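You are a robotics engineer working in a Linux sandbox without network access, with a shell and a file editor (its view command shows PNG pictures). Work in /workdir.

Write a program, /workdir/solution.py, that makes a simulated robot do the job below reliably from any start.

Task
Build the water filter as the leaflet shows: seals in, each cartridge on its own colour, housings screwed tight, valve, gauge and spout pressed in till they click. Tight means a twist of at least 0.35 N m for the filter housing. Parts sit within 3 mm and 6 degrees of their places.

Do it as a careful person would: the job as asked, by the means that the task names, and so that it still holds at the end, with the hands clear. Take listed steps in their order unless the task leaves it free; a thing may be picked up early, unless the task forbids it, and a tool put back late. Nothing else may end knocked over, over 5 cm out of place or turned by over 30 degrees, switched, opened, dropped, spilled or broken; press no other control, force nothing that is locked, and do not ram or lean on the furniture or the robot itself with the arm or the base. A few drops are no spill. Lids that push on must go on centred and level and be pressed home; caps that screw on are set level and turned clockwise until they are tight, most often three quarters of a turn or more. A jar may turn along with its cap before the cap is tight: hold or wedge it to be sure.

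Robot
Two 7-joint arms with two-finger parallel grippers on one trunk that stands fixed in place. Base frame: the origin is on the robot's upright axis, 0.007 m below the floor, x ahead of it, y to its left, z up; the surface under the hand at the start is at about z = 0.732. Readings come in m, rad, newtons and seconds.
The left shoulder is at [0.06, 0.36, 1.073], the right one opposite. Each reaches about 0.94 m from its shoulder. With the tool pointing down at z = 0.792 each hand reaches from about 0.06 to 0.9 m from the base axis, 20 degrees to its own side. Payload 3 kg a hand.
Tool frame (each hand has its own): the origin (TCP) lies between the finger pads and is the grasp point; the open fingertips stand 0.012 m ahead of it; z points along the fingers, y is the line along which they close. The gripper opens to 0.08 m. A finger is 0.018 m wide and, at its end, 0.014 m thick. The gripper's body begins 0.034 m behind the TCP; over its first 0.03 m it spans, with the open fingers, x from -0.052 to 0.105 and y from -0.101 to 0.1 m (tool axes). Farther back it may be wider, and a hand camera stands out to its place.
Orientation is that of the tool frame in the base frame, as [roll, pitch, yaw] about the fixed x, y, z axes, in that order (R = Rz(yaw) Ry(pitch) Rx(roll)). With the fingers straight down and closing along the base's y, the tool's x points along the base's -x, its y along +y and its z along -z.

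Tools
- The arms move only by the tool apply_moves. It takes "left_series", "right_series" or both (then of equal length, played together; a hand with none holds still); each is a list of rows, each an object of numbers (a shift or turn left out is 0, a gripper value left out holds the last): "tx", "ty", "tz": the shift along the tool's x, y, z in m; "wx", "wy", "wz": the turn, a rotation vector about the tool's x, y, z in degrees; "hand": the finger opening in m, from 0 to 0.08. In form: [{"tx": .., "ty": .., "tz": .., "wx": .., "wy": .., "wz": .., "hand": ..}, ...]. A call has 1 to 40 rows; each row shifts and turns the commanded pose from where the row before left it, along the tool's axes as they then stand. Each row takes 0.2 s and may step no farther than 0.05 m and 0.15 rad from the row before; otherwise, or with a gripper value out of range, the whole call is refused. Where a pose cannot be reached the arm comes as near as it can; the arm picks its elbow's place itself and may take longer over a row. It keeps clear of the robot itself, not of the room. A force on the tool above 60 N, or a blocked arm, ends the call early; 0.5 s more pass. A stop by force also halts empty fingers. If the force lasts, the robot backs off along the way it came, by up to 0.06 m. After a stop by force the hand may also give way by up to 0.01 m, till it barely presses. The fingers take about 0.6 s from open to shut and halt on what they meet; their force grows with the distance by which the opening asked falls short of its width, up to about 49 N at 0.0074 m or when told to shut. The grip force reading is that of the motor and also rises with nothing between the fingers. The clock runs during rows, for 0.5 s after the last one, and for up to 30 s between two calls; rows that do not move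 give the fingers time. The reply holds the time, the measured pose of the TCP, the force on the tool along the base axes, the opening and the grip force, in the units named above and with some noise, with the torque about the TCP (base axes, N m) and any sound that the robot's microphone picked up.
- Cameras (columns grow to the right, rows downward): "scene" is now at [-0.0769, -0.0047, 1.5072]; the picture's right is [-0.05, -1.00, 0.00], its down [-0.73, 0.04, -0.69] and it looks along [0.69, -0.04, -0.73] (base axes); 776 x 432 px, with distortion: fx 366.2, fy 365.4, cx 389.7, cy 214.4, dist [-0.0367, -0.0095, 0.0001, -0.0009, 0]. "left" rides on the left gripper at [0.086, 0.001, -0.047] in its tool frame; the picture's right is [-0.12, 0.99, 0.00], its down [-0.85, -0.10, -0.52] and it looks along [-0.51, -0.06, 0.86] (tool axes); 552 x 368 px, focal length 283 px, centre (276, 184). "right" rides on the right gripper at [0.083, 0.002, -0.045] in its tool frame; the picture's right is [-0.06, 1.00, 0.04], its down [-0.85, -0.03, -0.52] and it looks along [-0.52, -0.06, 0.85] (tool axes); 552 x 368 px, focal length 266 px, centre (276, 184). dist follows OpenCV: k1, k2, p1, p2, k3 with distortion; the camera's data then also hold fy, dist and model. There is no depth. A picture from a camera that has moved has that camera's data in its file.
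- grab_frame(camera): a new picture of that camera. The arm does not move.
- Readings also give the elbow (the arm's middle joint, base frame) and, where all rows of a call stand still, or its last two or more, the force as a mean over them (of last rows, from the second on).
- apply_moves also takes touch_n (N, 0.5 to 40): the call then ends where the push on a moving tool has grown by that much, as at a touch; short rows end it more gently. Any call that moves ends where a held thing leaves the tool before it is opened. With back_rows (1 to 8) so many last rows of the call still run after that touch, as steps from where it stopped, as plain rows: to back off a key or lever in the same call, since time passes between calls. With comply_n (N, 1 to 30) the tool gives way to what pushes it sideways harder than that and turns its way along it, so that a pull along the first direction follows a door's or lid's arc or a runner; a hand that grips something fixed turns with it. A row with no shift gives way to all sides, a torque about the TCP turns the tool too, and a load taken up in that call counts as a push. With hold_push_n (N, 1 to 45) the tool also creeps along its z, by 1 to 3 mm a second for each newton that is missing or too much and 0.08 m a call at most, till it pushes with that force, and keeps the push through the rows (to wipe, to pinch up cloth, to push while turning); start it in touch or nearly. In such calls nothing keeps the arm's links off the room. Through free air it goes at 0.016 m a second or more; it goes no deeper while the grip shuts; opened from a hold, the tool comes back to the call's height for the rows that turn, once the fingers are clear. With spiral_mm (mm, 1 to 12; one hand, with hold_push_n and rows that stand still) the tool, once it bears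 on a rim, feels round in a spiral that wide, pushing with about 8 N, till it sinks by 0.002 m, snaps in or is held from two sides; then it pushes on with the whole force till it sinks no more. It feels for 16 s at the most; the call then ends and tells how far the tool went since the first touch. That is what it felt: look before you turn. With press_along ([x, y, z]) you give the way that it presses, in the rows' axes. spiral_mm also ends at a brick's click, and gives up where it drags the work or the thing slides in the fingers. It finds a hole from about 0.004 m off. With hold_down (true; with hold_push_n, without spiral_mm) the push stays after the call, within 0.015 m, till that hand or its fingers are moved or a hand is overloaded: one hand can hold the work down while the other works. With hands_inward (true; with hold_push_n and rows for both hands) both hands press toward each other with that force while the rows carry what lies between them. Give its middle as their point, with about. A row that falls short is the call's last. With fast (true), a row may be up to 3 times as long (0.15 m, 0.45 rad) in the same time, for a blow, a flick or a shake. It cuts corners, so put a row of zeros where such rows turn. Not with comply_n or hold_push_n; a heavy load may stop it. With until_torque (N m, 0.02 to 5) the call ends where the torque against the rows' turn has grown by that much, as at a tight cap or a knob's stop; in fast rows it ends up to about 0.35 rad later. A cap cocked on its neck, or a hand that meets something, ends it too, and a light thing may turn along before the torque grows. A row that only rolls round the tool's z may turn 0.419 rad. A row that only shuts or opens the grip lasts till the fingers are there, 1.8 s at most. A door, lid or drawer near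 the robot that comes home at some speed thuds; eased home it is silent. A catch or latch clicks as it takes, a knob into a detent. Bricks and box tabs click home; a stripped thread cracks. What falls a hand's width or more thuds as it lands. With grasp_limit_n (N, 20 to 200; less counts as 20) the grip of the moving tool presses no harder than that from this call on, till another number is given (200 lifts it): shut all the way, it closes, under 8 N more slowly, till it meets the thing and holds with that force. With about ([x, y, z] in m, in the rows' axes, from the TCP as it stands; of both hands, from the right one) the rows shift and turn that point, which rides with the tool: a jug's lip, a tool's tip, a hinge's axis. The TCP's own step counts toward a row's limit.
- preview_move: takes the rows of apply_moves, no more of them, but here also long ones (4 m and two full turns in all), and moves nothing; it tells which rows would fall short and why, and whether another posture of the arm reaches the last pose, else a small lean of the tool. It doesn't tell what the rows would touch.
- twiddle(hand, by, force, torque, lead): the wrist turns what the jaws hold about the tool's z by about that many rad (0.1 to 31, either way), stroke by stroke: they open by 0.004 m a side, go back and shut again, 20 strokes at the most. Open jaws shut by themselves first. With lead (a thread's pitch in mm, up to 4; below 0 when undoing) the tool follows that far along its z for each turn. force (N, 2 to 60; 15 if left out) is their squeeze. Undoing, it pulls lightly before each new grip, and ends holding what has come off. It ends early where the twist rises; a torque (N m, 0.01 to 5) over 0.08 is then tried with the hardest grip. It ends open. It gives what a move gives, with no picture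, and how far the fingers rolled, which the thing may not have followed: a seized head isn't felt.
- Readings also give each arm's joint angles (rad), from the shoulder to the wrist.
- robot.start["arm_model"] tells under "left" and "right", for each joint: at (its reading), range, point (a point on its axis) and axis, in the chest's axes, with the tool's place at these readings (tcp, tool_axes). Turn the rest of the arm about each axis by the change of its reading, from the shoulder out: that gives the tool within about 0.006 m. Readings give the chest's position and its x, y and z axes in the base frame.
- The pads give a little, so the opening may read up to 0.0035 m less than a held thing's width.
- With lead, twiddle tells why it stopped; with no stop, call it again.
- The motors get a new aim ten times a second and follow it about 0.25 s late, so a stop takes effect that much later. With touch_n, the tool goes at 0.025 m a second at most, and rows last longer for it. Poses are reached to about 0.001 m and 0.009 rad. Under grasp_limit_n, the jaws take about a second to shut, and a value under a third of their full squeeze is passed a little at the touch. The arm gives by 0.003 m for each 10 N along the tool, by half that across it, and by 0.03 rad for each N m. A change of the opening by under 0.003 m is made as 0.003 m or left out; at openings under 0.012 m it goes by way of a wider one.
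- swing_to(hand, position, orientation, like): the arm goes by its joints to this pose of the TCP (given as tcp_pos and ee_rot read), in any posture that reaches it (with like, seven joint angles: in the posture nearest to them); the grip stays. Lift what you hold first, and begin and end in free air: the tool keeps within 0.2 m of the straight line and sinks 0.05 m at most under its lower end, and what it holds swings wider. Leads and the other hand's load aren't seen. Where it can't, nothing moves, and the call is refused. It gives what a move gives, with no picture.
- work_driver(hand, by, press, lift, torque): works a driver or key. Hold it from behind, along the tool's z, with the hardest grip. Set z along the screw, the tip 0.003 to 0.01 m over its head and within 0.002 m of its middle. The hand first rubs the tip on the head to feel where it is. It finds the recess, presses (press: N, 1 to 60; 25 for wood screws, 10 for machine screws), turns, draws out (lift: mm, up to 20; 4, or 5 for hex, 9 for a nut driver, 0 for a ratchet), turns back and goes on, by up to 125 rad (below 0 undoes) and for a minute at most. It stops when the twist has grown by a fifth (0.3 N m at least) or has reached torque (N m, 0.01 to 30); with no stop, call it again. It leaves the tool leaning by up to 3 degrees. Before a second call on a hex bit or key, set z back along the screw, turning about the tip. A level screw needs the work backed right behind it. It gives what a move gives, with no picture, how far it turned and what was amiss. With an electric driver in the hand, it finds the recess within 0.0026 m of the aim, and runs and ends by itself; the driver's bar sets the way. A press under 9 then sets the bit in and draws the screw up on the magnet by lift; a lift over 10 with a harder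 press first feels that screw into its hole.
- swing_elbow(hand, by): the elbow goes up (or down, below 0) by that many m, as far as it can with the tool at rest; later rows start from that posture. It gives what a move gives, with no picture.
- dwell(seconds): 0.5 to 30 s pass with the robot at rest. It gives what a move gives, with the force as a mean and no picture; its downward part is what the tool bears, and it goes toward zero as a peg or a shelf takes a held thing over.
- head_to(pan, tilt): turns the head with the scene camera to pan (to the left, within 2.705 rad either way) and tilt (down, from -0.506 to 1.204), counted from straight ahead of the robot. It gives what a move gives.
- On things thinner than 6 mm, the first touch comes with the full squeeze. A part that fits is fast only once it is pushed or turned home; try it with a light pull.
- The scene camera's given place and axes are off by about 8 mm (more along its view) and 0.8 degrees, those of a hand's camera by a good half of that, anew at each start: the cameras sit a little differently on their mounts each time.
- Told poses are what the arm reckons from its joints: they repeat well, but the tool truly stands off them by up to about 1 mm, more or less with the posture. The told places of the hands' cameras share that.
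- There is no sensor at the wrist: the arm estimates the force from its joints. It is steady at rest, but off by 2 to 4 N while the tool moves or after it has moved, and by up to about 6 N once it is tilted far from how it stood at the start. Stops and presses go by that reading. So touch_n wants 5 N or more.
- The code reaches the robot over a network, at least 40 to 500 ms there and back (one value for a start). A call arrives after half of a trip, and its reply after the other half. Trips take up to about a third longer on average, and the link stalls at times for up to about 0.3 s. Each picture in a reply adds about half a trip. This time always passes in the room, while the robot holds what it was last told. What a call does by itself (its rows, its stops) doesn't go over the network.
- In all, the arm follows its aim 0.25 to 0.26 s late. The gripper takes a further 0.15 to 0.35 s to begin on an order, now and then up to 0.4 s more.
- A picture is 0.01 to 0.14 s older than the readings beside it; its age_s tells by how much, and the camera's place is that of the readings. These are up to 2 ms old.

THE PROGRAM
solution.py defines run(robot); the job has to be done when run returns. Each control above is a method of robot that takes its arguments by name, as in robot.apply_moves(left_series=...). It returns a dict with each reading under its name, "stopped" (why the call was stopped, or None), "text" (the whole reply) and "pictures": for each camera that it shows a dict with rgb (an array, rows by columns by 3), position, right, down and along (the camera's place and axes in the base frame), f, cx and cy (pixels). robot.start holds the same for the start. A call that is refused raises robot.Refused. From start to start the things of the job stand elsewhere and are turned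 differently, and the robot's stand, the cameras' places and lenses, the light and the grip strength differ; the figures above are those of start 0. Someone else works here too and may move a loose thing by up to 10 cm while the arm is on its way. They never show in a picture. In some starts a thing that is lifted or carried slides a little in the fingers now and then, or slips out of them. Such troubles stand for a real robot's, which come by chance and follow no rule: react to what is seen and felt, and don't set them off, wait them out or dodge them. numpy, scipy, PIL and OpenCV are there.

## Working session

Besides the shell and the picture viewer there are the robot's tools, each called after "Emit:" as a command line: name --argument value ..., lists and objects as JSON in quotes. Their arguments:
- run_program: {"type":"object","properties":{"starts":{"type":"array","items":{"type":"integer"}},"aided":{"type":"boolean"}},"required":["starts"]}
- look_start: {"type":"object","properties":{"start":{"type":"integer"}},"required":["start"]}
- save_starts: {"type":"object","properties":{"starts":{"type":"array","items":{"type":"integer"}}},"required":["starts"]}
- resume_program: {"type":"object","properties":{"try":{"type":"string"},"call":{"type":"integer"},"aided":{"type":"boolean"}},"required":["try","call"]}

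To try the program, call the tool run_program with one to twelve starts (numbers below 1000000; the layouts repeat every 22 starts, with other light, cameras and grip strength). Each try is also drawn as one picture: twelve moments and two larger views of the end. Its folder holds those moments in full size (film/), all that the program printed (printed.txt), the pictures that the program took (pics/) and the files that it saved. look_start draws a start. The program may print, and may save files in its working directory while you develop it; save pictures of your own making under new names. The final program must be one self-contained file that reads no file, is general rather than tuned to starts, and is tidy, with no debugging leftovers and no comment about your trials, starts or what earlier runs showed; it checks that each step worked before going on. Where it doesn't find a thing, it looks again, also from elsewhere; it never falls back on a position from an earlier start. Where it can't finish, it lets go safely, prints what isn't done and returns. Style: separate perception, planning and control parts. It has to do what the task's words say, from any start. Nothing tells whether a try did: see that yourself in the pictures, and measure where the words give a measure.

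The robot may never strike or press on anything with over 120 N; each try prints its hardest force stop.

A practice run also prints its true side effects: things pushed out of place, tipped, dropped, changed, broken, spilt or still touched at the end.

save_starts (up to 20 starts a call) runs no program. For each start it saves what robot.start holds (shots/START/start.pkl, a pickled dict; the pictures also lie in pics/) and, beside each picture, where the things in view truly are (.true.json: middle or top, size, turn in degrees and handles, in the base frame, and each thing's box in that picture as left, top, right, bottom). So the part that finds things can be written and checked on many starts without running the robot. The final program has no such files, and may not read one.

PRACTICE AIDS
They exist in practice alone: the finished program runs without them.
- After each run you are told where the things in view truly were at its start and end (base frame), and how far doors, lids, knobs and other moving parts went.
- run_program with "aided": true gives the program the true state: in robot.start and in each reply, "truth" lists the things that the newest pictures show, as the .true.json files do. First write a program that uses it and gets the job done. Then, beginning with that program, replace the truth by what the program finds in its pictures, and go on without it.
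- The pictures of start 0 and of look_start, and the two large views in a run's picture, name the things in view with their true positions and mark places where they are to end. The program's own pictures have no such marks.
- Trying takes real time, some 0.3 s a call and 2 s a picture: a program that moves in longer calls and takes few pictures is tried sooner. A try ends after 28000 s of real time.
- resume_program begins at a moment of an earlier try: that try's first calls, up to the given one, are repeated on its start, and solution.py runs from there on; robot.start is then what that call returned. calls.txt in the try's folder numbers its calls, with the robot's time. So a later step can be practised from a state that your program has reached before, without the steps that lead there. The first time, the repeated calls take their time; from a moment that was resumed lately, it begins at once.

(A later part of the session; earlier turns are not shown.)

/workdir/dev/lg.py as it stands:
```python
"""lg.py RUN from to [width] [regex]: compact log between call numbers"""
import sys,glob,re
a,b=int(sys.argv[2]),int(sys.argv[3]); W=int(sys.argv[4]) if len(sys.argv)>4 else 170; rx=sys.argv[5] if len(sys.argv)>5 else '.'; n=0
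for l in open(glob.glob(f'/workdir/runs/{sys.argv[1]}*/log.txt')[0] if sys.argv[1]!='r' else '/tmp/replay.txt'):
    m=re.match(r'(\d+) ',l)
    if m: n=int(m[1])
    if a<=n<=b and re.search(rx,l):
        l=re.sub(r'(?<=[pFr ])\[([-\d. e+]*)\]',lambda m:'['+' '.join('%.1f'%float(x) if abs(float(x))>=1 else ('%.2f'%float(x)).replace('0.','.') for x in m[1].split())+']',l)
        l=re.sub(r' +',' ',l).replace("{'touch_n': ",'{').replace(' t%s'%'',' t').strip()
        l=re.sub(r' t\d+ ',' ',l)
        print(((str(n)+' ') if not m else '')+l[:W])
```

Emit:
run_program --starts '[12,17,4,1,2,3]' --aided true

```text
start 12: the program ran to its end; ended at 434 s after 182 calls; force stops 0; side effects: none; picture: runs/041_start12/film.png
truly, at the start (base frame, m): filter base middle [0.449, -0.042, 0.759], turned -93.0 degrees; red seal middle [0.801, 0.113, 0.75], turned -12.0 degrees; white sediment cartridge middle [0.604, 0.183, 0.784], turned -81.0 degrees; red seal middle [0.762, 0.03, 0.75], turned -13.0 degrees; black carbon cartridge middle [0.771, -0.267, 0.784], turned -88.0 degrees; red seal middle [0.725, -0.038, 0.75], turned 144.0 degrees; orange mineral cartridge middle [0.67, 0.09, 0.784], turned 166.0 degrees; filter housing middle [0.49, -0.325, 0.762], turned -129.0 degrees; filter housing middle [0.672, -0.233, 0.762], turned -170.0 degrees; filter housing middle [0.718, 0.19, 0.798], turned -176.0 degrees; inlet valve middle [0.657, -0.093, 0.741], turned -98.0 degrees; pressure gauge middle [0.557, -0.273, 0.746], turned -140.0 degrees; swan neck spout middle [0.735, -0.445, 0.816], turned -90.0 degrees; cardamom cup middle [0.574, 0.275, 0.751], turned 44.0 degrees; fittings block middle [0.665, -0.414, 0.745], turned -90.0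 degrees; mustard seed cup middle [0.608, 0.391, 0.751], turned -73.0 degrees
truly, at the end (base frame, m): filter base middle [0.449, -0.041, 0.759], turned -93.0 degrees; red seal middle [0.801, 0.113, 0.75], turned -12.0 degrees; white sediment cartridge middle [0.604, 0.183, 0.784], turned -81.0 degrees; red seal middle [0.762, 0.03, 0.75], turned -13.0 degrees; black carbon cartridge middle [0.771, -0.267, 0.784], turned -88.0 degrees; red seal middle [0.725, -0.038, 0.75], turned 144.0 degrees; orange mineral cartridge middle [0.67, 0.09, 0.784], turned 166.0 degrees; filter housing middle [0.49, -0.325, 0.762], turned -129.0 degrees; filter housing middle [0.672, -0.233, 0.762], turned -170.0 degrees; filter housing middle [0.718, 0.19, 0.798], turned -176.0 degrees; inlet valve middle [0.657, -0.093, 0.741], turned -98.0 degrees; pressure gauge middle [0.557, -0.273, 0.746], turned -140.0 degrees; swan neck spout middle [0.399, -0.182, 0.84], turned -90.0 degrees
66 spout: forced
182 The water filter is built.
182 real 624 cpu 151

start 17: the program ran to its end; ended at 466 s after 173 calls; force stops 0; side effects: none; picture: runs/041_start17/film.png
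truly, at the start (base frame, m): filter base middle [0.681, 0.189, 0.752], turned -84.0 degrees; red seal middle [0.786, 0.301, 0.743], turned 29.0 degrees; white sediment cartridge middle [0.825, 0.477, 0.777], turned 7.0 degrees; red seal middle [0.795, 0.223, 0.743], turned 166.0 degrees; black carbon cartridge middle [0.437, 0.286, 0.777], turned -145.0 degrees; red seal middle [0.798, 0.135, 0.743], turned -9.0 degrees; orange mineral cartridge middle [0.616, 0.382, 0.777], turned 32.0 degrees; filter housing middle [0.626, -0.044, 0.755], turned 58.0 degrees; filter housing middle [0.493, 0.114, 0.755], turned 157.0 degrees; filter housing middle [0.503, -0.059, 0.755], turned 18.0 degrees; inlet valve middle [0.864, -0.227, 0.735], turned 56.0 degrees; pressure gauge middle [0.789, -0.002, 0.74], turned -56.0 degrees; swan neck spout middle [0.905, -0.093, 0.81], turned -69.0 degrees; cardamom cup middle [0.564, 0.46, 0.744], turned 24.0 degrees; mustard seed cup middle [0.532, 0.549, 0.744], turned -90.0 degrees; chilli cup middle [0.668, 0.496, 0.744], turned 4.0 degrees
truly, at the end (base frame, m): filter base middle [0.681, 0.19, 0.752], turned -84.0 degrees; red seal middle [0.786, 0.301, 0.743], turned 29.0 degrees; white sediment cartridge middle [0.825, 0.477, 0.777], turned 7.0 degrees; red seal middle [0.795, 0.223, 0.743], turned 166.0 degrees; black carbon cartridge middle [0.437, 0.286, 0.777], turned -145.0 degrees; red seal middle [0.798, 0.135, 0.743], turned -9.0 degrees; orange mineral cartridge middle [0.616, 0.382, 0.777], turned 32.0 degrees; filter housing middle [0.626, -0.044, 0.755], turned 58.0 degrees; filter housing middle [0.493, 0.114, 0.755], turned 157.0 degrees; filter housing middle [0.503, -0.059, 0.755], turned 18.0 degrees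; inlet valve middle [0.864, -0.227, 0.735], turned 56.0 degrees; pressure gauge middle [0.785, -0.005, 0.74], turned -92.0 degrees; swan neck spout middle [0.652, 0.043, 0.833], turned -82.0 degrees
63 spout: forced
173 The water filter is built.
173 real 631 cpu 136

start 4: the program ran to its end; ended at 712 s after 295 calls; force stops 0; side effects: none; picture: runs/041_start4/film.png
truly, at the start (base frame, m): filter base middle [0.664, -0.159, 0.756], turned -89.0 degrees; red seal middle [0.827, -0.073, 0.747], turned -168.0 degrees; white sediment cartridge middle [0.817, 0.044, 0.781], turned 112.0 degrees; red seal middle [0.815, -0.159, 0.747], turned -1.0 degrees; black carbon cartridge middle [0.721, 0.055, 0.781], turned 33.0 degrees; red seal middle [0.811, -0.243, 0.747], turned 10.0 degrees; orange mineral cartridge middle [0.542, -0.037, 0.781], turned 24.0 degrees; filter housing middle [0.463, -0.413, 0.76], turned -4.0 degrees; filter housing middle [0.762, -0.369, 0.76], turned -107.0 degrees; filter housing middle [0.571, -0.337, 0.76], turned 44.0 degrees; inlet valve middle [0.687, -0.449, 0.739], turned -97.0 degrees; pressure gauge middle [0.509, -0.525, 0.749], turned -114.0 degrees; swan neck spout middle [0.778, -0.575, 0.814], turned -103.0 degrees; cardamom cup middle [0.699, 0.193, 0.748], turned 38.0 degrees
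truly, at the end (base frame, m): filter base middle [0.664, -0.159, 0.756], turned -89.0 degrees; red seal middle [0.827, -0.073, 0.747], turned -168.0 degrees; white sediment cartridge middle [0.817, 0.044, 0.781], turned 112.0 degrees; red seal middle [0.815, -0.159, 0.747], turned -1.0 degrees; black carbon cartridge middle [0.721, 0.055, 0.781], turned 33.0 degrees; red seal middle [0.811, -0.243, 0.747], turned 10.0 degrees; orange mineral cartridge middle [0.542, -0.037, 0.781], turned 24.0 degrees; filter housing middle [0.463, -0.413, 0.76], turned -4.0 degrees; filter housing middle [0.762, -0.369, 0.76], turned -107.0 degrees; filter housing middle [0.571, -0.337, 0.76], turned 44.0 degrees; inlet valve middle [0.695, -0.454, 0.739], turned -105.0 degrees; pressure gauge middle [0.509, -0.525, 0.749], turned -114.0 degrees; swan neck spout middle [0.62, -0.303, 0.837], turned -93.0 degrees
66 spout: forced
129 spout: the spout is not where it was
185 spout: the spout is not where it was
295 The water filter is built.
295 real 955 cpu 314

start 1: the program ran to its end; ended at 358 s after 157 calls; force stops 0; side effects: none; picture: runs/041_start1/film.png
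truly, at the start (base frame, m): filter base middle [0.54, 0.081, 0.742], turned 6.0 degrees; red seal middle [0.793, 0.174, 0.733], turned -174.0 degrees; white sediment cartridge middle [0.666, 0.291, 0.767], turned 157.0 degrees; red seal middle [0.78, 0.096, 0.733], turned 172.0 degrees; black carbon cartridge middle [0.724, 0.341, 0.767], turned -125.0 degrees; red seal middle [0.77, 0.002, 0.733], turned 179.0 degrees; orange mineral cartridge middle [0.735, -0.067, 0.767], turned 159.0 degrees; filter housing middle [0.48, -0.106, 0.745], turned 98.0 degrees; filter housing middle [0.44, -0.195, 0.745], turned 81.0 degrees; filter housing middle [0.433, 0.264, 0.781], turned -160.0 degrees; inlet valve middle [0.604, -0.244, 0.724], turned 98.0 degrees; pressure gauge middle [0.845, -0.183, 0.729], turned 101.0 degrees; swan neck spout middle [0.744, -0.262, 0.799], turned -109.0 degrees; cardamom cup middle [0.594, 0.433, 0.734], turned -30.0 degrees; fittings block middle [0.688, -0.211, 0.728], turned -109.0 degrees; chilli cup middle [0.716, 0.429, 0.734], turned -30.0 degrees
truly, at the end (base frame, m): filter base middle [0.54, 0.081, 0.742], turned 6.0 degrees; red seal middle [0.793, 0.174, 0.733], turned -174.0 degrees; white sediment cartridge middle [0.666, 0.291, 0.767], turned 157.0 degrees; red seal middle [0.78, 0.096, 0.733], turned 172.0 degrees; black carbon cartridge middle [0.724, 0.341, 0.767], turned -125.0 degrees; red seal middle [0.77, 0.002, 0.733], turned 179.0 degrees; orange mineral cartridge middle [0.735, -0.067, 0.767], turned 159.0 degrees; filter housing middle [0.48, -0.106, 0.745], turned 98.0 degrees; filter housing middle [0.44, -0.195, 0.745], turned 81.0 degrees; filter housing middle [0.433, 0.264, 0.781], turned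 -160.0 degrees; inlet valve middle [0.604, -0.244, 0.724], turned 98.0 degrees; pressure gauge middle [0.845, -0.183, 0.73], turned 101.0 degrees; swan neck spout middle [0.687, 0.053, 0.823], turned 7.0 degrees
62 spout: forced
157 The water filter is built.
157 real 560 cpu 136

start 2: the program ran to its end; ended at 508 s after 204 calls; force stops 0; side effects: none; picture: runs/041_start2/film.png
truly, at the start (base frame, m): filter base middle [0.569, 0.208, 0.759], turned -119.0 degrees; red seal middle [0.791, 0.283, 0.75], turned 154.0 degrees; white sediment cartridge middle [0.55, 0.43, 0.784], turned -177.0 degrees; red seal middle [0.766, 0.195, 0.75], turned -4.0 degrees; black carbon cartridge middle [0.724, 0.386, 0.784], turned -147.0 degrees; red seal middle [0.747, 0.113, 0.75], turned -21.0 degrees; orange mineral cartridge middle [0.809, 0.368, 0.784], turned -50.0 degrees; filter housing middle [0.48, 0.008, 0.762], turned -79.0 degrees; filter housing middle [0.544, -0.178, 0.762], turned 3.0 degrees; filter housing middle [0.758, -0.184, 0.762], turned 58.0 degrees; inlet valve middle [0.754, -0.06, 0.744], turned 69.0 degrees; pressure gauge middle [0.753, 0.016, 0.747], turned 33.0 degrees; swan neck spout middle [0.825, -0.148, 0.817], turned -97.0 degrees; fittings block middle [0.759, -0.109, 0.745], turned -97.0 degrees; cardamom cup middle [0.636, 0.513, 0.751], turned 12.0 degrees
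truly, at the end (base frame, m): filter base middle [0.569, 0.208, 0.759], turned -119.0 degrees; red seal middle [0.791, 0.283, 0.75], turned 154.0 degrees; white sediment cartridge middle [0.55, 0.43, 0.784], turned -177.0 degrees; red seal middle [0.766, 0.195, 0.75], turned -4.0 degrees; black carbon cartridge middle [0.724, 0.386, 0.784], turned -147.0 degrees; red seal middle [0.747, 0.113, 0.75], turned -21.0 degrees; orange mineral cartridge middle [0.809, 0.368, 0.784], turned -50.0 degrees; filter housing middle [0.48, 0.008, 0.762], turned -79.0 degrees; filter housing middle [0.544, -0.178, 0.762], turned 3.0 degrees; filter housing middle [0.756, -0.201, 0.763], turned 69.0 degrees; inlet valve middle [0.745, -0.015, 0.742], turned -129.0 degrees; pressure gauge middle [0.746, 0.025, 0.747], turned 96.0 degrees; swan neck spout middle [0.461, 0.105, 0.84], turned -118.0 degrees
67 spout: forced
204 The water filter is built.
204 real 660 cpu 136

start 3: the program ran to its end; ended at 885 s after 329 calls; force stops 0; side effects: none; picture: runs/041_start3/film.png
truly, at the start (base frame, m): filter base middle [0.525, -0.204, 0.757], turned 174.0 degrees; red seal middle [0.806, -0.085, 0.748], turned -17.0 degrees; white sediment cartridge middle [0.71, 0.026, 0.782], turned -141.0 degrees; red seal middle [0.78, -0.167, 0.748], turned -17.0 degrees; black carbon cartridge middle [0.85, -0.011, 0.782], turned 67.0 degrees; red seal middle [0.755, -0.249, 0.748], turned -17.0 degrees; orange mineral cartridge middle [0.607, -0.323, 0.782], turned -133.0 degrees; filter housing middle [0.64, -0.001, 0.796], turned 147.0 degrees; filter housing middle [0.797, -0.525, 0.76], turned -29.0 degrees; filter housing middle [0.725, -0.386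, 0.76], turned -130.0 degrees; inlet valve middle [0.61, -0.561, 0.74], turned -94.0 degrees; pressure gauge middle [0.457, -0.363, 0.745], turned -2.0 degrees; swan neck spout middle [0.694, -0.532, 0.815], turned -113.0 degrees; fittings block middle [0.641, -0.477, 0.743], turned -113.0 degrees; cardamom cup middle [0.708, 0.108, 0.749], turned -34.0 degrees; chilli cup middle [0.782, 0.116, 0.749], turned -66.0 degrees
truly, at the end (base frame, m): filter base middle [0.525, -0.204, 0.757], turned 174.0 degrees; red seal middle [0.805, -0.084, 0.748], turned -17.0 degrees; white sediment cartridge middle [0.71, 0.026, 0.782], turned -141.0 degrees; red seal middle [0.78, -0.166, 0.748], turned -17.0 degrees; black carbon cartridge middle [0.85, -0.011, 0.782], turned 67.0 degrees; red seal middle [0.755, -0.249, 0.748], turned -17.0 degrees; orange mineral cartridge middle [0.607, -0.323, 0.782], turned -133.0 degrees; filter housing middle [0.641, -0.001, 0.796], turned 147.0 degrees; filter housing middle [0.797, -0.525, 0.76], turned -29.0 degrees; filter housing middle [0.725, -0.386, 0.76], turned -130.0 degrees; inlet valve middle [0.61, -0.561, 0.74], turned -94.0 degrees; pressure gauge middle [0.457, -0.363, 0.745], turned -2.0 degrees; swan neck spout middle [0.388, -0.145, 0.838], turned 174.0 degrees
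63 spout: forced
152 spout: the base is not where it was
219 spout: the base is not where it was
329 The water filter is built.
329 real 1012 cpu 261
```

```bash
cd /workdir && ls && wc -l src/*.py && ls tries | tail -20 2>/dev/null; cat dev/b1.sh
```

```text
data
dev
pics
runs
shots
solution.py
src
start0
   325 src/a_geom.py
   127 src/b_models.py
   285 src/c_things.py
    78 src/f_world.py
   385 src/g_views.py
   233 src/h_search.py
   240 src/m_planning.py
   243 src/n_moves.py
   153 src/t_rig.py
   360 src/u_scout.py
   378 src/v_skills.py
  2807 total
export OMP_NUM_THREADS=1; cd /workdir
python dev/b1.py 0 1 2 3 4 5 6 7 8 9 033_start23 033_start25 033_start22 > /tmp/o1.txt 2>&1 &
python dev/b1.py 10 11 12 13 14 15 16 17 18 19 20 21 032_start24 033_start26 > /tmp/o2.txt 2>&1; wait; cat /tmp/o1.txt /tmp/o2.txtls: cannot access 'tries': No such file or directory
```

```bash
cd /workdir && python dev/lg.py 041_start4 60 200 170 'PRINT|=====|in_seat|relocate|pick|left the|load slid|heard|stroke' | head -80
```

```text
66 PRINT spout: forced
110 in_seat 0.05 [117.6 -45.7 30.1] r[-4.0 .13 149.6] TE [-26.1 -192.2 -97.2] yaw 85.0 tilt 81
116 relocate spout moved [.00 .00 .00] 0.0deg TE [29.7 2.5 2.4] yaw 85.0 tilt 81
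123 relocate spout moved [-15.7 110.7 27.5] 148.7deg TE [17.0 -111.7 -23.7] yaw 85.0 tilt 81
123 ===== spout
129 relocate spout moved [.00 .00 .00] 0.0deg TE [17.0 -111.7 -23.7] yaw 85.0 tilt 81
129 PRINT spout: the spout is not where it was
160 in_seat 0.05 [110.6 -43.9 29.2] r[-6.6 -.88 -178.8] TE [-13.2 -192.9 -99.7] yaw 85.0 tilt 81
167 relocate spout moved [.00 .00 .00] 0.0deg TE [15.3 -116.2 2.4] yaw 85.0 tilt 81
173 relocate spout moved [-90.2 107.4 .00] 174.2deg TE [90.8 -115.0 2.4] yaw 85.0 tilt 81
173 ===== spout
181 relocate spout moved [67.1 -57.3 22.3] 175.8deg TE [22.2 -56.2 -19.9] yaw 85.0 tilt 81
181 pick ['right tilt 80 w9 cost 8.1', None]
185 PRINT spout: the spout is not where it was
```

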